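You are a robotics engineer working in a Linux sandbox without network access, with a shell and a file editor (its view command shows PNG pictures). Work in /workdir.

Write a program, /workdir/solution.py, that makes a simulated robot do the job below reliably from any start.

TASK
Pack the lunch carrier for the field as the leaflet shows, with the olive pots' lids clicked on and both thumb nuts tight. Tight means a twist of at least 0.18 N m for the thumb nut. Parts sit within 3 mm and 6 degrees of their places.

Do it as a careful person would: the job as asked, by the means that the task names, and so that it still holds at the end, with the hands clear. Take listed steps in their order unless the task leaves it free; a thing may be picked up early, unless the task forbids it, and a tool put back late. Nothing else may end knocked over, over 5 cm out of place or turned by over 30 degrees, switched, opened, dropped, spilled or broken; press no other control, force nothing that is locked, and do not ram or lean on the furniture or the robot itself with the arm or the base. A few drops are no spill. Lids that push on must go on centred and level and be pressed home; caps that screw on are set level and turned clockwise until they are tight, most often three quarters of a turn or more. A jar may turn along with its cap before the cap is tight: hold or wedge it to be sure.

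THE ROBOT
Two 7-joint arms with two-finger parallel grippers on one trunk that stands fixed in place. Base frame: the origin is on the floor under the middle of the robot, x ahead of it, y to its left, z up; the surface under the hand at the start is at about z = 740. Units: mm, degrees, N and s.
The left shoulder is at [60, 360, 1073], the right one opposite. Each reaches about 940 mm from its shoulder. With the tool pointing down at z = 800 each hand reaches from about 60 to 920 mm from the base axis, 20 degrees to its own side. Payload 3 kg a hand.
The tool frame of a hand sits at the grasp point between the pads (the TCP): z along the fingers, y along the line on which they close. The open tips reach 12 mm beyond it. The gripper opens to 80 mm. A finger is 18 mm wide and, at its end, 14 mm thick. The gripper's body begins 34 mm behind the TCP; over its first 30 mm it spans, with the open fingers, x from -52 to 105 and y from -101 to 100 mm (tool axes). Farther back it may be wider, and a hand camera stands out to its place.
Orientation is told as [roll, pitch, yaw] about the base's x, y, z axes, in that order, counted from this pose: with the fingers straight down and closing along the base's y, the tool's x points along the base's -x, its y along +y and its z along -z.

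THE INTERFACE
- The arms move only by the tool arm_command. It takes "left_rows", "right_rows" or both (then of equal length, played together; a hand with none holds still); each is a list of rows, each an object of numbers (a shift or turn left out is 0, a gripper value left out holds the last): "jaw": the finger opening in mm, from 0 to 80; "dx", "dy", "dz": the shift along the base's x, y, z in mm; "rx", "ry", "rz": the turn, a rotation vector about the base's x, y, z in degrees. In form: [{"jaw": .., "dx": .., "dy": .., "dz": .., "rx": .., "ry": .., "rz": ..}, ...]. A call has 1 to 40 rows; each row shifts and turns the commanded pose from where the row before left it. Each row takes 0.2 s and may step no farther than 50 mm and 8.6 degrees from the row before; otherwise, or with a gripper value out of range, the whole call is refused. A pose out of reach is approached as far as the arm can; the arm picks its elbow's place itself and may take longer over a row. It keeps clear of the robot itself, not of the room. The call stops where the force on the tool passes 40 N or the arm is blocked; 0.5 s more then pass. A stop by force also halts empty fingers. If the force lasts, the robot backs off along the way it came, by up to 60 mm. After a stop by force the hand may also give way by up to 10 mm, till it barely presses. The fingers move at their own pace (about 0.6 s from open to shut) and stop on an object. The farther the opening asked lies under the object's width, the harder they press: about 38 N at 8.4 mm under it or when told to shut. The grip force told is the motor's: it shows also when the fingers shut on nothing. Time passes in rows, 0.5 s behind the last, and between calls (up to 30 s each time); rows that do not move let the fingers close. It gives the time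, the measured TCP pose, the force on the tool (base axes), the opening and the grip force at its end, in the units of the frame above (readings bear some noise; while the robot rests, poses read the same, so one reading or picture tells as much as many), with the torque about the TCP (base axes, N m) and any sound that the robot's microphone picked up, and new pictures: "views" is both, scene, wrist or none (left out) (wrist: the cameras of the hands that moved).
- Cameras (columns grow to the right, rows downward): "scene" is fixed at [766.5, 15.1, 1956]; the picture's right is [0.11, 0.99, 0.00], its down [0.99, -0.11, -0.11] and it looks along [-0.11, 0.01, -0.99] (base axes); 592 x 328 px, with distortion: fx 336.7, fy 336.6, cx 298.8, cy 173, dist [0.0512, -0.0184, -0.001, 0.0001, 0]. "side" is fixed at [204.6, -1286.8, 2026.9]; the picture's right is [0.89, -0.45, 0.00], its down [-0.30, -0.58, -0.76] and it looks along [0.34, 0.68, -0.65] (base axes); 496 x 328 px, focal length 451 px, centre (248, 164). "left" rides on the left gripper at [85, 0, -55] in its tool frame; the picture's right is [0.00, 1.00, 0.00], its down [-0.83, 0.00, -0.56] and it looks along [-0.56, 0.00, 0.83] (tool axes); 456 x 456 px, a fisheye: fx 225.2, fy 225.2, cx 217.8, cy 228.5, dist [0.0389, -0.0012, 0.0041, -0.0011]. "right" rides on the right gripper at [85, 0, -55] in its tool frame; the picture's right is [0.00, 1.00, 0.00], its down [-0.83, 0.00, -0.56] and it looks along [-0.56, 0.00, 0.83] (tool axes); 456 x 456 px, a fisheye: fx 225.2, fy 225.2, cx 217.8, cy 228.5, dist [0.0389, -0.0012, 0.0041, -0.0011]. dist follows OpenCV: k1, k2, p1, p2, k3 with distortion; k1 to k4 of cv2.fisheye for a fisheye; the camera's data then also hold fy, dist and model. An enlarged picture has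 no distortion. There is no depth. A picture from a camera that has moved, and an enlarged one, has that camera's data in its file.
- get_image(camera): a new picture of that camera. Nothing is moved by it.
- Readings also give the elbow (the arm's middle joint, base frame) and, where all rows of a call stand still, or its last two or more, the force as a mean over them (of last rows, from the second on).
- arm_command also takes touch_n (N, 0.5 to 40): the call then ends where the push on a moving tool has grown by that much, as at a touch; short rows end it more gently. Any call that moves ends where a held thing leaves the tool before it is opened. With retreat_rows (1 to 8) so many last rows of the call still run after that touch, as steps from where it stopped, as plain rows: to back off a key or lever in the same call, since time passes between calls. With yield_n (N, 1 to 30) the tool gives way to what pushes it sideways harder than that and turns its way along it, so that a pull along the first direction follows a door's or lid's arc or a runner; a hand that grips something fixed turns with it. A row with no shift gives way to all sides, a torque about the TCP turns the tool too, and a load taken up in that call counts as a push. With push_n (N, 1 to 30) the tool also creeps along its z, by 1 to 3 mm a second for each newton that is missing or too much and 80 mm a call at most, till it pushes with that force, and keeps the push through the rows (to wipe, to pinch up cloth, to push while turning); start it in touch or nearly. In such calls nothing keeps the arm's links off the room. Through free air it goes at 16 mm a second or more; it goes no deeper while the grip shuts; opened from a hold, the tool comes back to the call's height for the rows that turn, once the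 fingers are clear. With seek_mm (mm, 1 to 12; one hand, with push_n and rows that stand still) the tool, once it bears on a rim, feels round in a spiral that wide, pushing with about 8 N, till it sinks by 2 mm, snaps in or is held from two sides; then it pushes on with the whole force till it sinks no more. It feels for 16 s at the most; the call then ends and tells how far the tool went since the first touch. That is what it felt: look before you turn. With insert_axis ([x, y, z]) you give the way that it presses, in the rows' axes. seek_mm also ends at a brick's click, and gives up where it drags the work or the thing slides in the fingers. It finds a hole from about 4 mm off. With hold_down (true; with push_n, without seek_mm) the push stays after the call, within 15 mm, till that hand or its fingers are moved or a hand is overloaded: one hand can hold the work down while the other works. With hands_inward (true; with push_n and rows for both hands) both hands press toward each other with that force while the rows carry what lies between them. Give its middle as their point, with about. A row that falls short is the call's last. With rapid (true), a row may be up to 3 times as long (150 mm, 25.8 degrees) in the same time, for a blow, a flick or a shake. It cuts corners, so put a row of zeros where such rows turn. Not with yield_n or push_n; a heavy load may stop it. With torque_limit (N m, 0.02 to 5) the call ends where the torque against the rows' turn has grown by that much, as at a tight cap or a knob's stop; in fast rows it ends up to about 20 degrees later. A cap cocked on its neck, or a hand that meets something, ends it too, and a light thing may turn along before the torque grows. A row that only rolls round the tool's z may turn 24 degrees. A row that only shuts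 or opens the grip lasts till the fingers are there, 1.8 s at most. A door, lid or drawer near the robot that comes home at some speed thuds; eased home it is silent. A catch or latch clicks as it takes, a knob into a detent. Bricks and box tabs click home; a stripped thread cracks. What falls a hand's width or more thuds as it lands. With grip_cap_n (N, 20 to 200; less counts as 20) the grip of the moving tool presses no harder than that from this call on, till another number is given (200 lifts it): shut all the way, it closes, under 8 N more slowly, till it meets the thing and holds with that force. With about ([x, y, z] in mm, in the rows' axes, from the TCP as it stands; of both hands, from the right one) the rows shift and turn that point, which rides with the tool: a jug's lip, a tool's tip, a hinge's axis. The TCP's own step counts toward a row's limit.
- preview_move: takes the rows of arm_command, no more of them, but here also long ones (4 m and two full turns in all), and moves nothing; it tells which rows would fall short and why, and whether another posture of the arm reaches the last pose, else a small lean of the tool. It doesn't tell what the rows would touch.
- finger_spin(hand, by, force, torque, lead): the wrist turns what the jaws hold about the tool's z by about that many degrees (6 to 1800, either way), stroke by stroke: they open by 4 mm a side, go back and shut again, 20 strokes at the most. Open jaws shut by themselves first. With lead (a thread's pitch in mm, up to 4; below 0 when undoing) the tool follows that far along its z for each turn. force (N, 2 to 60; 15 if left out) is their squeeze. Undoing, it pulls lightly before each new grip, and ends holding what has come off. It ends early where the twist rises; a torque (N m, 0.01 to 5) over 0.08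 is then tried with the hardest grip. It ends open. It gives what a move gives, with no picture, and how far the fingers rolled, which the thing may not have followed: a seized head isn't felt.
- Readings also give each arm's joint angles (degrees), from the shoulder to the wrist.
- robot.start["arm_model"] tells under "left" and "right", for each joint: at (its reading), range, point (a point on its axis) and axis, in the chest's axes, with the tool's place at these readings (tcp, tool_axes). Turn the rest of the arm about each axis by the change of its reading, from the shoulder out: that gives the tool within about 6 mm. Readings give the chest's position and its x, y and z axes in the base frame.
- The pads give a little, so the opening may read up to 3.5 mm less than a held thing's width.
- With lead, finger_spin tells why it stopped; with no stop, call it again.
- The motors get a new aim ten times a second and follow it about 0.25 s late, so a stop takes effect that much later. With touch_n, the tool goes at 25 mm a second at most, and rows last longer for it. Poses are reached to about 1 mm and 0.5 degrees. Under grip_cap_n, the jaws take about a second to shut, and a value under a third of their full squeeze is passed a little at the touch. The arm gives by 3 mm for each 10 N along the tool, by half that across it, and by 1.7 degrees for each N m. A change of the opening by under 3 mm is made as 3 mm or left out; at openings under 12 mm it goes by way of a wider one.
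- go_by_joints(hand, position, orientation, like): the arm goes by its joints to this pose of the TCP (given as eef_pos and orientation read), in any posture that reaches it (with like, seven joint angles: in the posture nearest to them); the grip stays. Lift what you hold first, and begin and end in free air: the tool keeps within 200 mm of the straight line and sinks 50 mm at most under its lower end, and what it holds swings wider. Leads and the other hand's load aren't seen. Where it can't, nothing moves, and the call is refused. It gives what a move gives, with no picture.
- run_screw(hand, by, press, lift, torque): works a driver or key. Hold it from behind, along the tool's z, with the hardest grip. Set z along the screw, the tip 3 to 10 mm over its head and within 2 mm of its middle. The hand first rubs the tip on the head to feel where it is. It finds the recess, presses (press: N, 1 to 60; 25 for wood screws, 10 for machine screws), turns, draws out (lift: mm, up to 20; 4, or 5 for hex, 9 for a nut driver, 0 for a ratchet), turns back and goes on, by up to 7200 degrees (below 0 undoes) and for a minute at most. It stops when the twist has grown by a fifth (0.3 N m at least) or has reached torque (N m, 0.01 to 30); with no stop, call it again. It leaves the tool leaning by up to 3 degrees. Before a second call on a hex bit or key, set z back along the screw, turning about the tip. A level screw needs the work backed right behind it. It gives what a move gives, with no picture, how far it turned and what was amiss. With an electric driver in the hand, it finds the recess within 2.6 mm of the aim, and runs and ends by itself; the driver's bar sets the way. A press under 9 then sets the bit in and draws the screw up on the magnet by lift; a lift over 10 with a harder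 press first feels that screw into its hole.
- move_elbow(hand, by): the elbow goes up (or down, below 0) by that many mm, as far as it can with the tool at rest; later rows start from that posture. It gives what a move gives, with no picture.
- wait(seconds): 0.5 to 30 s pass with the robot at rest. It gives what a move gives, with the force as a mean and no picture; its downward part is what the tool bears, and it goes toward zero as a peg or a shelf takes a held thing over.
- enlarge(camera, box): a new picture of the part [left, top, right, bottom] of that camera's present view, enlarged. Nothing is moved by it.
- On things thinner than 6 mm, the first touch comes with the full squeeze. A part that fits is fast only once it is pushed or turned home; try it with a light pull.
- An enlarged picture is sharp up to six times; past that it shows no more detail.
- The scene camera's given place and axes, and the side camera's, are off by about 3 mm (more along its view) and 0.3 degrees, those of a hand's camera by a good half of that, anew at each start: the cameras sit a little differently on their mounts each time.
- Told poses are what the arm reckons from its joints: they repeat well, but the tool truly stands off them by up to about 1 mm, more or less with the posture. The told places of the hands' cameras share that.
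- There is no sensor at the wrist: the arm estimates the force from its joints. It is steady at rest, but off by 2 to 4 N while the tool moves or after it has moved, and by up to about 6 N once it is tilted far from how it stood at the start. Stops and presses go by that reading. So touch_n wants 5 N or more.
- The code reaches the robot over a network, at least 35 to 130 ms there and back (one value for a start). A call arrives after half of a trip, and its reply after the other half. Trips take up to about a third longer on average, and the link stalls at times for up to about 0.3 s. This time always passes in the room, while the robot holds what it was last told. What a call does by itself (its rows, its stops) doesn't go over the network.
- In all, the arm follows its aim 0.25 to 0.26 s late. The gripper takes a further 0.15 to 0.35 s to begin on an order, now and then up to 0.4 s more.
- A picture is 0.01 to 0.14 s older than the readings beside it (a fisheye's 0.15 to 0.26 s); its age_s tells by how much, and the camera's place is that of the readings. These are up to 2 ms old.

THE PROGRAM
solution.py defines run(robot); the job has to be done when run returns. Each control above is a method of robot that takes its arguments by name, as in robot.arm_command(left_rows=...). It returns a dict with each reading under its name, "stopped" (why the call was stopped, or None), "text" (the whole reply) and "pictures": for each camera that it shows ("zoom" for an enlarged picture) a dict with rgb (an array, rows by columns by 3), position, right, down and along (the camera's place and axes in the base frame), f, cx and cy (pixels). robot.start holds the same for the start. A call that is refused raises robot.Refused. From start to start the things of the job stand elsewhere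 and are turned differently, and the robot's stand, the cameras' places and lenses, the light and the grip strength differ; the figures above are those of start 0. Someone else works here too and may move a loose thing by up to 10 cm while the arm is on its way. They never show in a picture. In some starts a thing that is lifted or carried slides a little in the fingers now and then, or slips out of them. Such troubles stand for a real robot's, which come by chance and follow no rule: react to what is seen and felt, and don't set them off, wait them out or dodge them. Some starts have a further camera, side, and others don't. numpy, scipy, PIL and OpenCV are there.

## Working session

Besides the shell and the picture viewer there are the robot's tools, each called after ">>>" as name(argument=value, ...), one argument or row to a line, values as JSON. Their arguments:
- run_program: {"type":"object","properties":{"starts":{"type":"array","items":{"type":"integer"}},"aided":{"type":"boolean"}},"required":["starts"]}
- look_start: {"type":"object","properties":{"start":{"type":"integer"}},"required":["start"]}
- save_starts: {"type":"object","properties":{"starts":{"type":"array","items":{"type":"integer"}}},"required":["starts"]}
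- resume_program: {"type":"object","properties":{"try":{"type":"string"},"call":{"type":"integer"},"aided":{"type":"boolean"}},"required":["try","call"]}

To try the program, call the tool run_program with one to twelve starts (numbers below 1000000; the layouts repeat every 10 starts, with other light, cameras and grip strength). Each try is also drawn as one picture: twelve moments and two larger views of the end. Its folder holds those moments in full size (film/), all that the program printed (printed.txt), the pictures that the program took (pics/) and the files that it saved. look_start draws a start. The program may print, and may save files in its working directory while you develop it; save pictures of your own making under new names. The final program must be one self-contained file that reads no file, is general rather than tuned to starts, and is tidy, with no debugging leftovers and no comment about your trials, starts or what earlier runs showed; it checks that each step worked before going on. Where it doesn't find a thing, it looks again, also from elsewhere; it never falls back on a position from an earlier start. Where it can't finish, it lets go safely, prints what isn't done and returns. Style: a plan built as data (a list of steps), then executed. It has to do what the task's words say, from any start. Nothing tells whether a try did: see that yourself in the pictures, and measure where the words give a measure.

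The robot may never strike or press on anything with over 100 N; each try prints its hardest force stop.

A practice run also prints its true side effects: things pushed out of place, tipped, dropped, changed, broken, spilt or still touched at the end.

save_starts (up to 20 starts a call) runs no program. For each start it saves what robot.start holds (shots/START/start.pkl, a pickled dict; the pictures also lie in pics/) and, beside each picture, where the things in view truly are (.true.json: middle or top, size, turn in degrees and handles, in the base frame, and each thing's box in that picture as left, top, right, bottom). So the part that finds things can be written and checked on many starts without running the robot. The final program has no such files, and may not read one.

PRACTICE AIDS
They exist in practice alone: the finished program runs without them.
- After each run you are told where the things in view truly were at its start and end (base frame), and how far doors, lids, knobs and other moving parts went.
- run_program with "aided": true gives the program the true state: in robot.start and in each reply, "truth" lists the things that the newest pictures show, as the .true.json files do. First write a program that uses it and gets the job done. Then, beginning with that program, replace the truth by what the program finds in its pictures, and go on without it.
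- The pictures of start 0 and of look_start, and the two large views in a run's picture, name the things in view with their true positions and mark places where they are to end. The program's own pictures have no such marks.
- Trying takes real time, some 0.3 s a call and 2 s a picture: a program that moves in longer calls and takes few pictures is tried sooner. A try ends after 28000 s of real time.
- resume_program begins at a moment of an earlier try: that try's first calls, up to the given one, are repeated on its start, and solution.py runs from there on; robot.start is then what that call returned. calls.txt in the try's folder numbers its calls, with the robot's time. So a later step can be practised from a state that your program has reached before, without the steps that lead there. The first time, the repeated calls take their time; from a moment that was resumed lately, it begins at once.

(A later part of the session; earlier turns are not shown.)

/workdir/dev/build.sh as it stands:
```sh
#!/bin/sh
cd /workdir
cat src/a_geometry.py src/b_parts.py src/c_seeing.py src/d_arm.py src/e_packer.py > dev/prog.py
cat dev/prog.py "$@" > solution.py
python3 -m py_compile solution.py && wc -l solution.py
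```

```bash
cd /workdir && sed -n 1,360p src/e_packer.py
```

```text
# ---------------------------------------------------------------------------------------- the plan

@dataclass(frozen=True)
class Step:
    action: str             # a method of Packer
    hand: str
    name: str = ""          # of the part that it deals with
    kind: Kind = None
    on: str = "frame"       # the packed part that takes it
    at: tuple = (0, 0, 0)   # its seat on that part (x to the right, y ahead); for a slide, where the carrier goes
    within: float = 2.0     # how closely it has to sit; for a slide, how far from its first place it may end


# The carrier is slid to where both hands reach all of a tin, and back before the last tin is filled.
WORK_PLACE = (760, 0, TABLE)
END_PLACE = (780, 6, TABLE)
PLAN = [
    Step("survey", "left"),
    Step("calibrate", "right", "right stud"),
    Step("calibrate", "left", "left stud"),
    Step("put", "left", "red tin", RED_TIN, at=(0, 0, 5), within=2.8),
    Step("slide", "left", "red tin", at=WORK_PLACE, within=150),
    Step("put", "left", "far right pepper", PEPPER, "red tin", (26, 26, 7)),
    Step("put", "left", "far left pepper", PEPPER, "red tin", (-26, 26, 7)),
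    Step("put", "left", "near right pepper", PEPPER, "red tin", (26, -26, 7)),
    Step("put", "left", "near left pepper", PEPPER, "red tin", (-26, -26, 7)),
    Step("put", "right", "blue tin", BLUE_TIN, at=(0, 0, 55), within=2.8),
    Step("put", "right", "left pot", POT, "blue tin", (-31.5, 0, 7)),
    Step("put", "right", "right pot", POT, "blue tin", (31.5, 0, 7)),
    Step("put", "right", "left pot's lid", POT_LID, "left pot", (0, 0, 22), within=2.8),
    Step("press", "right", "left pot's lid"),
    Step("put", "right", "right pot's lid", POT_LID, "right pot", (0, 0, 22), within=2.8),
    Step("press", "right", "right pot's lid"),
    Step("centre", "right", "left pot's lid", POT_LID, "blue tin", (-31.5, 0, 28)),
    Step("centre", "right", "right pot's lid", POT_LID, "blue tin", (31.5, 0, 28)),
    Step("put", "left", "cream tin", CREAM_TIN, at=(0, 0, 105), within=2.8),
    Step("slide", "left", "cream tin", at=END_PLACE, within=40),
    Step("put", "right", "bread", BREAD, "cream tin", (0, 0, 7)),
    Step("put", "right", "carrier lid", COVER, "cream tin", (0, 0, 50)),
    Step("put", "left", "handle", HANDLE, at=(0, 0, 178), within=2.8),
    Step("put", "left", "left nut", NUT, "left stud", (0, 0, NUT_SEAT)),
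    Step("tighten", "left", "left nut"),
    Step("put", "right", "right nut", NUT, "right stud", (0, 0, NUT_SEAT)),
    Step("tighten", "right", "right nut"),
]

TRIES = 8
TORQUE = 0.26       # N m, at which spinning a nut ends
TIGHT = 0.22        # N m that a nut then has to hold: the 0.18 asked for, and a margin for the reading
LOOKOUTS = (740, 650, 560)  # how far ahead the hands go to look over the table
FAR_LOOKOUT = 880           # and their cameras, to look behind the carrier
SEARCH = [0 * UP] * 2 + [radius * unit(137.5 * i) for i, radius in enumerate(np.linspace(0.9, 2.2, 9))]
FINGERTIP_GRIPS = [(lean_cost(pitch), hand_pose(POT_LID.height * UP, 0, pitch) @ pose((9 * np.sign(pitch), 0, -FINGERTIP)))
                   for pitch in LEANS]


# ---------------------------------------------------------------------------------------- the work

class Packer:
    """Keeps track of where things are and carries out the steps."""

    def __init__(self, robot):
        self.robot = robot
        self.arms = {side: Arm(robot, side) for side in ("left", "right")}
        self.loose = []         # things seen on the table
        self.first_seen = []    # the same, before anything was moved
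        self.packed = {}        # the carrier's parts by name
        self.home = None        # where the carrier stood at first
        self.dismissed = []     # where patches of colour turned out to be no fallen part
        self.doubted = 0 * UP   # where a close look last missed a part; if it is found there again, that look was wrong

    def do(self, step):
        for _ in range(TRIES):
            try:
                return getattr(self, step.action)(self.use(self.arms[step.hand]), step)
            except (Trouble, self.robot.Refused) as trouble:
                print(f"{step.action} {step.name}: {trouble}")
                self.let_go()
        raise Trouble(f"gave up on: {step.action} {step.name}")

    def use(self, arm):
        """Makes an arm ready for work: the other one gives way, and a shoulder that has wound round is unwound."""
        self.other(arm).park()
        if abs(arm.joints[2]) > 90:
            arm.park()
        return arm

    def nearer_arm(self, thing):
        return min(self.arms.values(), key=lambda arm: apart(arm.shoulder, thing.place))

    def other(self, arm):
        return self.arms["right" if arm.side == "left" else "left"]

    def let_go(self):
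        """Puts whatever is held down on the table and takes the hands up."""
        for arm, _ in itertools.product(self.arms.values(), range(3)):
            try:
                if arm.grip is not None:
                    self.set_down(arm, arm.place)
                if arm.held:
                    self.release(arm)
                arm.rise()
            except (Trouble, self.robot.Refused) as trouble:
                print(f"letting go: {trouble}")

    # Finding things

    def wanted(self, kind):
        """How many parts of a kind are still to be packed."""
        return len({step.name for step in PLAN if step.kind is kind} - set(self.packed))

    def known(self, kind):
        return [t for t in self.loose if t.kind.name == kind.name]

    def missing(self, kind):
        """Whether a part of this kind is unaccounted for, after a close look at the patches that might be it."""
        for patch in [t for t in self.known(kind) if t.kind in PATCHES]:
            self.find_again(self.use(self.nearer_arm(patch)), patch)
        self.loose = [t for t in self.loose if t.kind not in PATCHES]
        return len(self.known(kind)) < self.wanted(kind)

    @staticmethod
    def scan(arm, kinds):
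        """The things of these kinds that the hand's camera shows on the table, and the picture."""
        picture = arm.photo()
        middle = np.r_[picture.eye[:2] + 70 * unit(bearing(arm.place - picture.eye))[:2], TABLE]
        wood = wood_tone(picture)
        found = [f for kind in kinds for f in spot(picture, wood, kind, middle, 0.7 * (picture.eye[2] - TABLE))]
        things = []
        for _, thing in sorted(found, key=lambda f: (f[1].kind in PATCHES, -f[0])):
            kind = thing.kind
            if picture.shows(thing.body()).mean() > 0.9 and all(t.room(thing.place) > 0.5 * kind.radius for t in things):
                thing.pose, score = (thing.pose, 1) if kind in PATCHES else fit([picture], kind.outline, thing.pose, 12, kind.freedom)
                if score > kind.least_fit:
                    things.append(thing)
        return things, picture

    def behind_carrier(self, eye, thing):
        if not self.packed:
            return False
        top = max(t.place[2] + t.kind.height for t in self.packed.values() if t.kind is not STUD or thing.kind in PATCHES)
        sight = np.linspace(thing.place, thing.place + (eye - thing.place) * (top - TABLE) / (eye[2] - TABLE), 12)
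        return self.packed["frame"].room(sight).min() < 5

    def explained(self, thing):
        """Whether it is only a patch of colour on something else."""
        return thing.kind in PATCHES and (thing.place[0] > FAR_LOOKOUT
                                          or any(apart(place, thing.place) < 8 for place in self.dismissed)
                                          or any(t.room(thing.place) < 8 for t in self.loose if t.kind.name != thing.kind.name))

    def refresh(self, arm):
        """Brings the list of loose things up to date with what the hand's camera shows."""
        kinds = [kind for kind in KINDS if self.wanted(kind) or not self.packed]
        lacking = [kind.name for kind in kinds if self.packed and sum(t.kind is kind for t in self.loose) < self.wanted(kind)]
        things, picture = self.scan(arm, kinds + [kind for kind in (*PATCHES, FALLEN_HANDLE) if kind.name in lacking])
        things = [t for t in things if not self.behind_carrier(picture.eye, t) and not self.explained(t)]
        self.loose = things + [old for old in self.loose
                               if (apart(old.place, picture.eye) > 90 or self.behind_carrier(picture.eye, old))
                               and all(t.room(old.place) > 0.5 * old.kind.radius for t in things)]

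    def look_round(self, arm, x):
        for hand in (self.other(arm), arm):
            self.use(hand)
            for y in (370, 120):
                hand.rise()
                hand.go(hand_pose((x, y * hand.sign, 1080), 0), rest=3)
                self.refresh(hand)

    def search(self, arm, kind):
        """Looks over the table from more and more places, until no part of this kind is missing; tells if none is."""
        for x in LOOKOUTS:
            if self.missing(kind):
                self.look_round(arm, x)
        for hand, y in itertools.product((self.other(arm), arm), (70, 330)):
            if self.missing(kind):
                self.use(hand).view(np.array([FAR_LOOKOUT, y * hand.sign, TABLE]), 320)
                self.refresh(hand)
        complete = not self.missing(kind)
        self.use(arm)
        return complete

    def find(self, arm, kind):
        """Measures the loose thing of a kind that is handiest; gives the arm that is to take it and the thing."""
        for _ in range(5):
            if not self.known(kind):
                self.search(arm, kind)
            if not self.known(kind):
                break
            thing = min(self.known(kind), key=lambda t: apart(t.place, self.packed["frame"].place))
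            taker = self.use(arm if arm.serves(thing.place, kind.radius) else self.nearer_arm(thing))
            thing = self.find_again(taker, thing)
            if thing:
                return taker, thing
        raise Trouble(f"no {kind.name} is to be found")

    def find_again(self, arm, thing):
        """A loose thing as measured from straight above or, in case of glare, aslant; None if it is no longer there."""
        for slant in (0, -70):
            arm.view(thing.place + [slant, 0, 0], 290)
            self.refresh(arm)
            for seen in [t for t in self.known(thing.kind) if apart(t.place, thing.place) < 25]:
                self.loose.remove(seen)
                found = self.examine(arm, seen) if self.may_have_tumbled(seen) else self.measure_loose(arm, seen)
                if found:
                    self.loose.append(found)
                    return found
        self.dismissed.append(thing.place)
        return None

    def may_have_tumbled(self, thing):
        return (any(kind.name == thing.kind.name for kind in PATCHES)
                and all(apart(t.place, thing.place) > 8 for t in self.first_seen if t.kind is thing.kind))

    @staticmethod
    def measure_loose(arm, thing):
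        found = arm.measure(thing.kind, thing.pose, 12)
        return None if found is None else Thing(thing.kind, found)

    def examine(self, arm, thing):
        """A small stray part as it shows from all sides; None if it isn't there."""
        pictures = arm.photos_round(thing.place + thing.kind.height / 2 * UP, thing.kind.radius + 20)
        thing, score = self.match(pictures, thing.kind, [upright(thing.place, bearing(thing.pose[:3, 0]))])
        return thing if score > thing.kind.least_fit * (1 if thing.on_table else 1.3) else None

    def seek_on_carrier(self, arm, step):
        """A part that has fallen into the carrier, on top of it or on to its rods; None if there is none."""
        kind, middle = step.kind, at_height(self.packed["frame"].pose, origin(self.seat(step))[2])
        if kind.eared:
            hanging = lattice(np.arange(10, self.entry_height(kind, middle), 12), (-8, 0, 8))
            guesses = [*upright(0 * UP, np.arange(-80, 81, 10)), *(pose(z * UP, (0, tilt, 0)) for z, tilt in hanging)]
        else:
            span = 80 if kind is NUT else 20 if kind.radius > 50 else 40
            guesses = pose(lattice(np.arange(-span, span + 1, 20), np.arange(-40, 41, 20), (0, -22) if kind in (NUT, POT_LID) else [0]))
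        thing, score = self.match(arm.photos_round(origin(middle) + kind.height * UP, 105), kind, middle @ guesses)
        if kind.radius < 40 and not kind.eared:
            return self.examine(arm, thing)
        return thing if score > 1.3 * thing.kind.least_fit else None

    def match(self, pictures, kind, guesses):
        """What looks most like an unpacked part of this kind near one of these poses, upright or fallen, and its score."""
        def rating(found, score):
            return score * all(apart(t.place, origin(found)) > 20 for t in self.packed.values() if t.kind.name == kind.name)

        level = Thing(kind, guesses[0]).on_table
        matches = []
        for form in [form for form in KINDS + FALLEN if form.name == kind.name and form is not FALLEN_HANDLE]:
            turns = upright(0 * UP, np.arange(0, 360, 30 if form.fold == 1 else 360))
            free = form.freedom if level or form.fold <= 2 else (0, 1, 2)
            fits = [fit(pictures, form.outline, guess @ turn, 14, free) for guess in guesses for turn in turns]
            found, score = max(fits, key=lambda f: rating(*f))
            free = form.freedom if level else (0, 1, 2, 5) if form.fold == 1 else range(6 if form.eared else 5)
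            for reach in (10, 5, 2):
                closer = fit(pictures, form.outline, found, reach, free, found @ pose(0.8 * form.height * UP))
                found, score = max(closer, (found, score), key=lambda f: rating(*f))
            matches.append((Thing(form, found), rating(found, score)))
        return max(matches, key=lambda m: m[1])

    def move_carrier(self, motion):
        for thing in self.packed.values():
            thing.pose = motion @ thing.pose

    def measure_packed(self, arm, thing, reach=10):
        """Where a part of the carrier stands now, from straight above; None if it isn't about where it was."""
        kind = thing.kind
        arm.view(thing.place + kind.height * UP, 90 + 2 * kind.radius)
        found = arm.measure(kind, thing.pose, reach, (0, 1), edges=1 if kind.eared else None)
        if found is None and kind is STUD:
            nut = arm.measure(NUT, raised(thing.pose, NUT_SEAT), reach)
            return None if nut is None else raised(nut, -NUT_SEAT)
        return found

    def locate(self, arm, name):
        """Measures a packed part where it stands now; if it has moved, the carrier as well."""
        thing = self.packed[name]
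        found = None if thing.kind is FRAME else self.measure_packed(arm, thing)
        if found is None or apart(origin(found), thing.place) > 1.5:
            self.locate_carrier(arm)
            if thing.kind in (FRAME, STUD):
                return
            found = self.measure_packed(arm, thing) if found is None else upright(origin(found), bearing(thing.pose[:3, 0]))
        if found is None:
            raise Trouble(f"the {name} isn't where it should be")
        thing.pose = found

    def locate_carrier(self, arm):
        """Measures the carrier by its two studs."""
        studs = [self.packed["left stud"], self.packed["right stud"]]
        for _ in range(3):
            left, right = (self.measure_packed(arm, stud) for stud in studs)
            if left is not None and right is not None and abs(apart(origin(left), origin(right)) - 2 * STUD_OFFSET) < 2:
                carrier = upright(origin(left + right) / 2, bearing(origin(right - left)))
                return self.move_carrier(carrier @ inv(self.packed["frame"].pose))
            self.look_for_carrier(arm)
        raise Trouble("the carrier is not to be found")

    def look_for_carrier(self, arm):
        """Seeks the carrier far and wide by its uppermost rim, and its yaw by the metal that stands out from it."""
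        top = [t for t in self.packed.values() if t.kind.radius > 60 and t.kind.eared][-1]
        for reach in (110, 20):
            arm.view(top.place, 330)
            picture = arm.photo()
            found, _ = fit([picture], top.kind.outline[:1], top.pose, reach)
            self.move_carrier(found @ inv(top.pose))
        yaw = ear_yaw(picture, wood_tone(picture), top.place + top.kind.height * UP)
        self.move_carrier(top.pose @ upright(0 * UP, wrap(yaw - bearing(top.pose[:3, 0]), 180)) @ inv(top.pose))

    # Choosing how to hold things

    def obstacles(self, skip=None):
        """Points of all other things, and of a fence behind the farthest parts, where the leaflet stands."""
        fence = lattice([0], np.arange(-600, 601, 8), TABLE + np.array([20, 60, 100]))
        fence[:, 0] = np.max([np.where(abs(fence[:, 1] - t.place[1]) < 200, t.place[0] + t.kind.radius + 15, 880)
                              for t in self.first_seen + self.loose], axis=0)
        return np.concatenate([fence] + [t.body() for t in [*self.loose, *self.packed.values()] if t is not skip])

    def choose_grip(self, arm, kind, grips, stations, skip=None, least=-2):
        """The grip with the most room at all stations (pose, jaw opening), and the part's pose to go with it at each."""
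        points = self.obstacles(skip)
        turns = upright((0, 0, 0), np.arange(0, 360, 360 / kind.fold))
        best, choice = least, None
        for cost, grip in sorted(grips, key=lambda g: g[0]):
            merit, poses, twist = 6 - cost, [], 0
            for station, gap in stations:
                if merit <= best:
                    break
                tools = station @ turns @ grip
                near = points[(apart(points, origin(station)) < 130 + kind.radius) & (points[:, 2] > origin(tools)[0, 2] - 20)]
                possible = arm.reaches(tools) & arm.reaches(arm.overhead(tools, grip), 3 if origin(station)[2] > TABLE + 2 else -15)
                room = np.array([min(arm.clearance(t, gap, near), 9) if ok else -99 for t, ok in zip(tools, possible)])
                i = np.argmax(room - 0.002 * abs(arm.twist(tools) - twist))
                merit, twist = min(merit, room[i] - cost), arm.twist(tools[i])
                poses.append(station @ turns[i])
            if merit > best:
                best, choice = merit, (grip, *poses)
        if choice is None:
            raise Trouble(f"there is no room to handle the {kind.name}")
        return choice

    def any_grip(self, arm, thing):
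        """A way to hold a thing where it is, a makeshift if need be: its kind as held, the grip and its pose to go with it."""
        for least, kind in itertools.product((1, -2), [thing.kind, *MAKESHIFTS.get(thing.kind, ())]):
            with suppress(Trouble):
                return kind, *self.choose_grip(arm, kind, kind.grips, [(thing.pose, Thing(kind, thing.pose).opening)], thing, least)
        raise Trouble(f"there is no room to take the {thing.kind.name}")

    def carrier_track(self):
        """The frame at places along the way that it is slid."""
        frame = self.packed["frame"]
        return [Thing(FRAME, pose(way) @ frame.pose) for way in np.linspace(0 * UP, WORK_PLACE - frame.place, 5)]

    def free_poses(self, kind, near, arms):
        """Poses on the table for a part, clear of the others and in reach of these arms; the best first."""
        seen = np.concatenate([t.footprint() for t in self.first_seen])
        low, high = seen.min(0), seen.max(0)
        places = lattice(np.arange(low[0], high[0], 12), np.arange(low[1], high[1], 12), [TABLE])
        places = places[np.all([arm.serves(places) for arm in arms], axis=0)]
        costs = 0.1 * apart(places, near) - 0.3 * np.min([t.room(places) for t in self.carrier_track()], axis=0).clip(max=100)
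        rated = []
        for yaw in np.arange(0, 360 / kind.fold, 45):
```

```bash
cd /workdir && sed -n 361,680p src/e_packer.py; cat dev/tumble.py; cat dev/tl.sh
```

```text
            points = places[:, None] + Thing(kind, upright((0, 0, 0), yaw)).footprint()
            room = np.min([t.room(points) for t in self.loose] + [t.room(points) - 10 for t in self.carrier_track()], axis=(0, 2))
            fine = (room > 6) & ((points[..., :2] >= low[:2]) & (points[..., :2] <= high[:2])).all((1, 2))
            rated += [(cost, upright(place, yaw)) for place, cost in zip(places[fine], (costs - room.clip(max=35))[fine])]
        return [place for _, place in sorted(rated, key=lambda r: r[0])]

    def free_place(self, arm, near, arms, grip):
        """A free pose on the table at which the hand, set to it by this grip, has room to let go of the held part."""
        kind = arm.held
        for place in self.free_poses(kind, near, arms)[:240:3]:
            with suppress(Trouble):
                return self.choose_grip(arm, kind, [(0, grip)], [(place, max(kind.jaws[2:]))])[1]
        raise Trouble(f"there is no free place for the {kind.name}")

    # Handling things

    def take(self, arm, thing, grip):
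        """Grips a thing where it stands, after a last look that it is still there."""
        kind, tool = thing.kind, thing.pose @ grip
        arm.travel(tool)
        arm.sounds = ""
        arm.jaw(thing.opening)
        arm.descend(raised(tool, 30))
        if thing in self.loose and kind in KINDS and apart(thing.place, self.doubted) > 2:
            seen = arm.measure(kind, thing.pose, 8, rigour=0.65)
            if seen is None or apart(origin(seen), thing.place) > 5.5:
                self.doubted = thing.place
                raise Trouble(f"the {kind.name} has been moved")
        arm.descend(tool)
        arm.settle(tool)
        arm.jaw(kind.jaws[1], grip_cap_n=kind.squeeze)
        if not arm.holds(kind):
            arm.jaw(thing.opening)
            raise Trouble(f"the fingers haven't got the {kind.name}")
        arm.held = kind

    def pick(self, arm, thing, grip):
        """Takes a thing to carry it; one that hangs crooked on the rods is set level."""
        self.take(arm, thing, grip)
        self.loose = [t for t in self.loose if t is not thing]
        arm.grip = grip
        if thing.kind.eared and thing.pose[2, 2] < 0.9999:
            top = thing.kind.height * UP
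            arm.settle(upright(carried(thing.pose, top) - top, bearing(thing.pose[:3, 0])) @ grip)

    def carry(self, arm, place):
        """Brings the held part over a pose, as low as the things on the way allow: straight, or from the carrier's front."""
        def lowest(tool):
            near = points[apart(points, origin(tool)) < 180]
            under = near[Thing(arm.held, tool @ inv(arm.grip)).room(near) < 10]
            levels = under[:, 2].max(initial=TABLE) + arm.grip[2, 3] + np.arange(18, 220, 10)
            return next((z for z in levels if arm.clearance(at_height(tool, z), arm.gap, near) > 6), levels[-1])

        tops = [t.footprint() + t.kind.height * UP for t in [*self.loose, *self.packed.values()]]
        points = np.concatenate([self.obstacles(), *tops])
        goal = at_height(place @ arm.grip, arm.place[2])
        front = pose((self.packed["frame"].place[0] - 130 - origin(goal)[0], 0, 0)) @ goal
        paths = [arm.path(goals, 25) for goals in ([goal], [front, goal])]
        path, heights = min(((path, maximum_filter1d([lowest(tool) for tool in path], 3)) for path in paths),
                            key=lambda choice: norm(choice[1] - TABLE - arm.grip[2, 3]))
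        arm.shift(np.clip(heights[0] - arm.place[2], 5, 50) * UP)
        arm.go(*map(at_height, path, heights))

    @staticmethod
    def entry_height(kind, seat):
        """How far over its seat a part is still clear of what guides it there."""
        if not kind.eared:
            return 25
        return TABLE + STUD_HEIGHT + 8 - (0 if kind is HANDLE else 43) - origin(seat)[2]

    def insert(self, arm, seat):
        """Lowers the held part into its seat, feeling round where it catches on the way."""
        kind = arm.held
        self.carry(arm, seat)
        arm.descend(raised(seat @ arm.grip, self.entry_height(kind, seat)))
        for shift in SEARCH:
            goal = pose(shift) @ seat @ arm.grip
            height = arm.place[2] - origin(goal)[2]
            arm.settle(raised(goal, height))
            arm.lower(height, 4)
            height = arm.place[2] - origin(goal)[2]
            if height < -2.8:
                raise Trouble(f"the {kind.name} meets nothing in its seat")
            if height < 1.8:
                return
            arm.shift(8 * UP)
        raise Trouble(f"the {kind.name} doesn't go into its seat")

    def release(self, arm):
        """Eases off, lets go and draws the fingers back. A nut stays pressed down, as it is only just on its stud."""
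        kind, carried_here = arm.held, arm.grip is not None
        arm.held = arm.grip = None
        if carried_here and kind is not NUT:
            arm.shift(2 * UP)
        arm.jaw(kind.jaws[3])
        arm.shift(-30 * arm.pose[:3, 2], step=5)
        arm.rise()

    def set_down(self, arm, near, arms=None):
        """Sets the held part down on a free place of the table."""
        kind, place = arm.held, self.free_place(arm, near, arms or [arm], arm.grip)
        self.carry(arm, place)
        arm.descend(raised(place @ arm.grip, 20))
        arm.lower(20, 12)
        self.release(arm)
        self.loose.append(Thing(kind, place))

    def stand_up(self, arm, near, arms):
        """Tips the held, fallen part well past its balance, just over the table, and lets it settle."""
        kind, grip = arm.held, arm.grip
        place = self.free_place(arm, near, arms, kind.tipped @ grip)
        self.carry(arm, place)
        arm.go(*(raised(place @ kind.tipped @ grip, height) for height in (60, 12)), step=20)
        arm.lower(12, 0)
        self.release(arm)
        arm.go(arm.overhead(place @ grip))
        self.loose.append(Thing(kind, place))

    def move_aside(self, arm, thing, near, arms):
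        """Takes a thing to a free place of the table, and stands it up there if it has fallen and the grip allows."""
        thing.kind, grip, thing.pose = self.any_grip(arm, thing)
        self.pick(arm, thing, grip)
        if thing.kind.tipped is None:
            self.set_down(arm, near, arms)
        else:
            self.stand_up(arm, near, arms)

    def drag(self, arm, thing, way):
        """Slides a thing over what it stands on."""
        _, grip, facing = self.any_grip(arm, thing)
        self.take(arm, Thing(thing.kind, facing), grip)
        arm.shift(way, step=4)
        self.release(arm)

    # The steps

    def survey(self, arm, step):
        """Finds the parts on the table, and the frame among them."""
        for x in LOOKOUTS:
            self.look_round(arm, x)
            frames = [t for t in self.loose if t.kind is FRAME]
            if frames:
                break
        else:
            raise Trouble("the frame is not to be found")
        frame = self.find_again(self.use(self.arms["right"]), frames[0])
        if frame is None:
            raise Trouble("the frame has been moved")
        self.first_seen = [Thing(t.kind, t.pose) for t in self.loose]
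        self.loose.remove(frame)
        self.home = frame.place.copy()
        carrier = upright(frame.place, wrap(bearing(frame.pose[:3, 0]) + 90, 180) - 90)
        self.packed = {"frame": Thing(FRAME, carrier),
                       "left stud": Thing(STUD, carrier @ pose((-STUD_OFFSET, 0, 0))),
                       "right stud": Thing(STUD, carrier @ pose((STUD_OFFSET, 0, 0)))}

    def calibrate(self, arm, step):
        """Finds how the hand's camera sits on its mount, by looking at a stud from several sides."""
        stud = self.measure_packed(arm, self.packed[step.name])
        if stud is None:
            self.look_for_carrier(arm)
            raise Trouble("the stud isn't where it should be")
        tip = carried(stud, STUD_HEIGHT * UP)
        sightings = []
        for side, distance, pitch in ((95, 90, 0), (95, 130, 30), (95, 200, 0), (180, 230, 0), (180, 90, 0),
                                      (180, 130, 30), (265, 130, 30), (265, 200, 0), (265, 90, 0)):
            arm.view(tip, distance, bearing(tip - arm.shoulder) + side * arm.sign, (pitch, 15, 30))
            picture = arm.photo(tip, 15)
            seen, score = fit([picture], STUD.outline, stud, 10)
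            if score > STUD.least_fit:
                sightings.append((arm.joints, picture, carried(seen, STUD_HEIGHT * UP)))
        if len(sightings) < 6:
            raise Trouble("the stud is not to be made out")
        arm.calibrate(sightings, tip)

    def put(self, arm, step):
        """Brings a part to its seat, and sets it right until a look shows that it sits there."""
        kind, handy, thing = step.kind, arm.shoulder + [600, 0, 0], None
        stray = not self.search(arm, kind) and self.seek_on_carrier(arm, step)
        if stray:
            self.move_aside(arm, stray, handy, [arm])
        self.locate(arm, step.on)
        for _ in range(6):
            taker, thing = (arm, thing) if thing else self.find(arm, kind)
            grip = None
            if taker is arm and thing.kind is kind:
                with suppress(Trouble):
                    stations = [(self.seat(step), max(kind.jaws[2:])), (thing.pose, thing.opening)]
                    grip, seat, thing.pose = self.choose_grip(arm, kind, kind.grips, stations, thing)
            if grip is None:
                self.move_aside(taker, thing, handy, [arm, taker])
                thing = None
                continue
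            self.pick(arm, thing, grip)
            self.insert(arm, seat)
            self.release(arm)
            thing = self.look_at_seat(arm, step)
            if apart(thing.place, origin(self.seat(step))) < step.within or "snap" in arm.sounds:
                self.packed[step.name] = thing
                for hand in self.arms.values():
                    hand.floor = max(hand.floor, thing.place[2] + kind.height + 16)
                return
            if not self.stands_inside(step):
                break
        raise Trouble(f"the {kind.name} doesn't stay in its place")

    def seat(self, step):
        return self.packed[step.on].pose @ pose(step.at)

    def stands_inside(self, step):
        """Whether the step's part goes into a tin, and so leaves what it stands on in view."""
        return step.at[2] + step.kind.height < self.packed[step.on].kind.height

    def look_at_seat(self, arm, step):
        """The step's part as it stands in or beside its seat."""
        if self.stands_inside(step):
            self.locate(arm, step.on)
        found = self.measure_packed(arm, Thing(step.kind, self.seat(step)))
        if found is None or apart(origin(found), origin(self.seat(step))) > step.within:
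            self.locate_carrier(arm)
            found = self.measure_packed(arm, Thing(step.kind, self.seat(step)))
        if found is None:
            raise Trouble(f"the {step.kind.name} isn't in its seat")
        return Thing(step.kind, found)

    def slide(self, arm, step):
        """Slides the carrier over the table by the wall of its top tin."""
        self.locate(arm, step.name)
        goal = step.at - self.home
        way = self.home + goal * min(1, step.within / norm(goal)) - self.packed["frame"].place
        if norm(way) < 4:
            return
        for thing in list(self.loose):
            path = np.concatenate([thing.footprint() - share * way for share in (0.5, 0.75, 1)])
            if self.packed["frame"].room(path).min() < 4:
                taker = self.use(self.nearer_arm(thing))
                thing = self.find_again(taker, thing)
                if thing:
                    self.move_aside(taker, thing, thing.place, [taker])
        self.drag(self.use(arm), self.packed[step.name], way)
        self.move_carrier(pose(way))
        self.locate_carrier(arm)

    def press(self, arm, step):
        """Presses a pot's lid with the shut fingertips, harder and harder, until it snaps on."""
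        lid = self.packed[step.name]
        if "snap" not in arm.sounds:
            grip, turned = self.choose_grip(arm, POT_LID, FINGERTIP_GRIPS, [(lid.pose, 0)], lid)
            arm.travel(turned @ grip)
            arm.jaw(0, grip_cap_n=20)
            arm.descend(raised(turned @ grip, 8))
            free = arm.force[2]
            arm.lower(8, 4)
            for _ in range(12):
                if "snap" in arm.sounds or arm.force[2] - free > 30:
                    break
                arm.shift(-2.5 * UP, step=1)
            arm.shift(35 * UP)
            arm.rise()
        if "snap" not in arm.sounds:
            raise Trouble("the lid hasn't snapped on")

    def centre(self, arm, step):
        """Looks whether a closed pot still stands in its seat, and nudges it back if not."""
        lid = self.packed[step.name] = self.look_at_seat(arm, step)
        way = origin(self.seat(step)) - lid.place
        if norm(way) > step.within:
            self.drag(arm, lid, way)
            raise Trouble("the pot had been pushed off its seat")

    def tighten(self, arm, step):
        """Spins a nut down its stud until it is tight, in strokes that keep the fingers off the handle's bow."""
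        nut = self.packed[step.name]
        self.locate(arm, step.name)
        bar = bearing(self.packed["frame"].pose[:3, 0])
        across = min((bar, bar + 180), key=lambda yaw: abs(arm.twist(hand_pose(nut.place, yaw))))

        def hand(turn):
            return hand_pose(nut.place + 16.5 * UP, across + turn)

        def stroke():
            arm.go(hand(48))
            return arm.spin(96, TORQUE)

        def look():
            arm.go(hand(0), rest=3)
            found = arm.measure(NUT, nut.pose, 6, (0, 1, 2))
            if found is None:
                raise Trouble("the nut isn't between the fingers")
            nut.pose = found

        arm.travel(hand(0))
        arm.jaw(NUT.jaws[0], grip_cap_n=200)
        arm.descend(hand(0))
        look()
        for _ in range(14):
            height = nut.place[2]
            resists = any(stroke() for _ in range(3))
            look()
            if nut.place[2] < TABLE + NUT_SEAT - 3.5 and (resists or nut.place[2] > height - 0.25):
                arm.go(hand(28))    # the pads slip on the nut's corners: the tries go round till they bear on flats
                if any(arm.try_torque() > TIGHT for _ in range(7)):
                    return arm.rise()
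        raise Trouble("the nut doesn't get tight")


def run(robot):
    packer = Packer(robot)
    left = list(PLAN)
    try:
        while left:
            packer.do(left[0])
            left.pop(0)
    except Trouble as trouble:
        print(trouble)
        print("Not done:", "; ".join(f"{step.action} {step.name}" for step in left))
    for arm in packer.arms.values():
        with suppress(Trouble, robot.Refused):
            arm.park()

# ======================= injected tumbles
_insert = Packer.insert
INJ = {}
NAMES = {"pepper": "stuffed pepper", "olive pot": "olive pot", "handle": "carrier handle", "thumb nut": "thumb nut", "pot lid": "olive pot lid"}
class Caught(Exception): pass
def insert(self, arm, seat):
    if not INJ:
        INJ["rng"] = np.random.default_rng(int(self.robot.start["pictures"]["left"]["rgb"].sum(dtype=np.int64)) + SALT)
    rng, kind = INJ["rng"], arm.held
    if STATE["step"] not in INJ and rng.random() < CHANCE.get(kind.name, 0):
        INJ[STATE["step"]] = 1
        got = []
        go = Arm.go
        def catch(a, *goals, **k): got.extend(goals); raise Caught
        Arm.go = catch
        try: _carry(self, arm, seat)
        except Caught: pass
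        finally: Arm.go = go
        n = len(got) if rng.random() < 0.4 else rng.integers(2, len(got) + 1)
        end = raised(got[n - 1], 12)
        arm.go(*got[:n], end)
        for sign in rng.permutation([-1, 1]):
            tool = raised(end, 15) @ pose(turn=(0, sign * rng.uniform(*TILT), 0))
            if arm.reaches(tool) and arm.clearance(tool, 70, self.obstacles()) > 3:
                arm.go(tool); break
        arm.held = arm.grip = None; arm.jaw(kind.jaws[0]); self.robot.wait(seconds=3)
        t = self.robot.get_image(camera="scene").get("truth") or []
        print("  INJECT", kind.name, n, len(got), arm.place.round(), [(o["centre"], o["tilt"]) for o in t if o["name"] == NAMES[kind.name] and (o["tilt"] > 5 or apart(o["centre"], arm.place) < 40)])
        raise Trouble(f"INJ")
    INJ[STATE["step"]] = 1
    return _insert(self, arm, seat)
Packer.insert = insert
TRIES = 4
#!/bin/sh
# tumble log: last line of each run of like fits, for pots and peppers only
python3 - "$@" <<'P'
import sys,re
run=sys.argv[1]; a=int(sys.argv[2]) if len(sys.argv)>2 else 0; b=int(sys.argv[3]) if len(sys.argv)>3 else 10**9
out=[]; n=0
for l in open(f'/workdir/runs/{run}/dbg.txt').read().splitlines():
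    m=re.match(r'\s*#(\d+)',l) or re.search(r'\(call (\d+)',l)
    if m: n=int(m[1])
    if not a<=n<=b: continue
    m=re.match(r'  #(\d+) p(\d+) (fit|pair|hand) ([a-z ]+) (\d\.\d\d)',l)
    if m:
        if not re.search('olive pot|pepper',m[4]): continue
        if '-v' not in sys.argv: continue
        key=(m[2],m[3],m[4])
        l=re.sub(r' d \[.*?\]','',l); l=re.sub(r'\s+',' ',l)
        if m[3]=='pair' and out and out[-1][0]==key: out.pop()
        out.append((key,l))
    elif not re.match(r'\s+(carry|stop|lowered|mount)',l): out.append((None,l))
print('\n'.join(l[:150] for _,l in out))
P
```

```bash
cd /workdir && grep -n "STOP_AT" dev/*.py | head; cat > tmp/tum_cfg.py <<'E'

SALT = 1
CHANCE = {'pepper': 0.4, 'olive pot': 1}
TILT = (45, 65)
STOP_AT = "put left pot's lid"
TRIES = 8
E
dev/build.sh dev/debug.py dev/tumble.py tmp/tum_cfg.py; cat dev/inject.py | head -50; cat tmp/inj_cfg.py
```

```text
dev/debug.py:60:SNAPS = []; RESUME = None; STOP_AT = None
dev/debug.py:96:    if STOP_AT == f"{step.action} {step.name}": raise SystemError("stopped as asked")
dev/resume.py:5:open('/workdir/tmp/resume_state.py', 'w').write(f"\nRESUME = {snap!r}\nSTOP_AT = {(sys.argv[3:] or [None])[0]!r}\n")
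1618 solution.py

# ======================= injected drops
import os
_insert = Packer.insert
INJ = {}
def insert(self, arm, seat):
    if not INJ:
        key = int(self.robot.start["pictures"]["left"]["rgb"].sum(dtype=np.int64))
        INJ["rng"] = np.random.default_rng(int(key * 10) + SALT); INJ["on"] = key not in NATURAL; print("  key", key, INJ["on"])
    rng, kind = INJ["rng"], arm.held
    if INJ["on"] and STATE["step"] not in INJ:
        INJ[STATE["step"]] = 1
        if rng.random() < CHANCE.get(kind.name, 0.5):
            goal = seat @ arm.grip; top = arm.overhead(goal); back = unit(bearing(arm.place - origin(top)))
            if rng.random() < 0.55:
                d = rng.uniform(0, 90); arm.travel(pose(d * back) @ top); how = f"short {d:.0f}"
            else:
                h = rng.uniform(self.entry_height(kind, seat), origin(top - goal)[2]); arm.travel(goal); arm.descend(raised(goal, h)); how = f"over {h:.0f}"
            print("  INJECT", kind.name, how)
            arm.held = arm.grip = None; arm.jaw(kind.jaws[0]); self.robot.wait(seconds=1.5)
            t = self.robot.get_image(camera="scene").get("truth") or []
            print("  LANDED", [(o["centre"], o["tilt"]) for o in t if o["name"] == NAMES[kind.name] and apart(o["centre"], origin(goal)) < 170])
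            raise Trouble(f"INJ {kind.name}")
    return _insert(self, arm, seat)
Packer.insert = insert
NAMES = {"frame":"carrier frame","red tin":"red lunch tin","blue tin":"blue lunch tin","cream tin":"cream lunch tin","pepper":"stuffed pepper","olive pot":"olive pot","pot lid":"olive pot lid","bread":"sesame bread ring","carrier lid":"carrier lid","handle":"carrier handle","thumb nut":"thumb nut"}
TRIES = 4

NATURAL = [78073439, 72416927, 72855570]
SALT = 0
CHANCE = {'pepper':0.15,'olive pot':0.2,'pot lid':0.25,'red tin':0.3,'blue tin':0.35,'cream tin':0.45,'bread':0.6,'carrier lid':0.7,'handle':0.8,'thumb nut':0.9}
```

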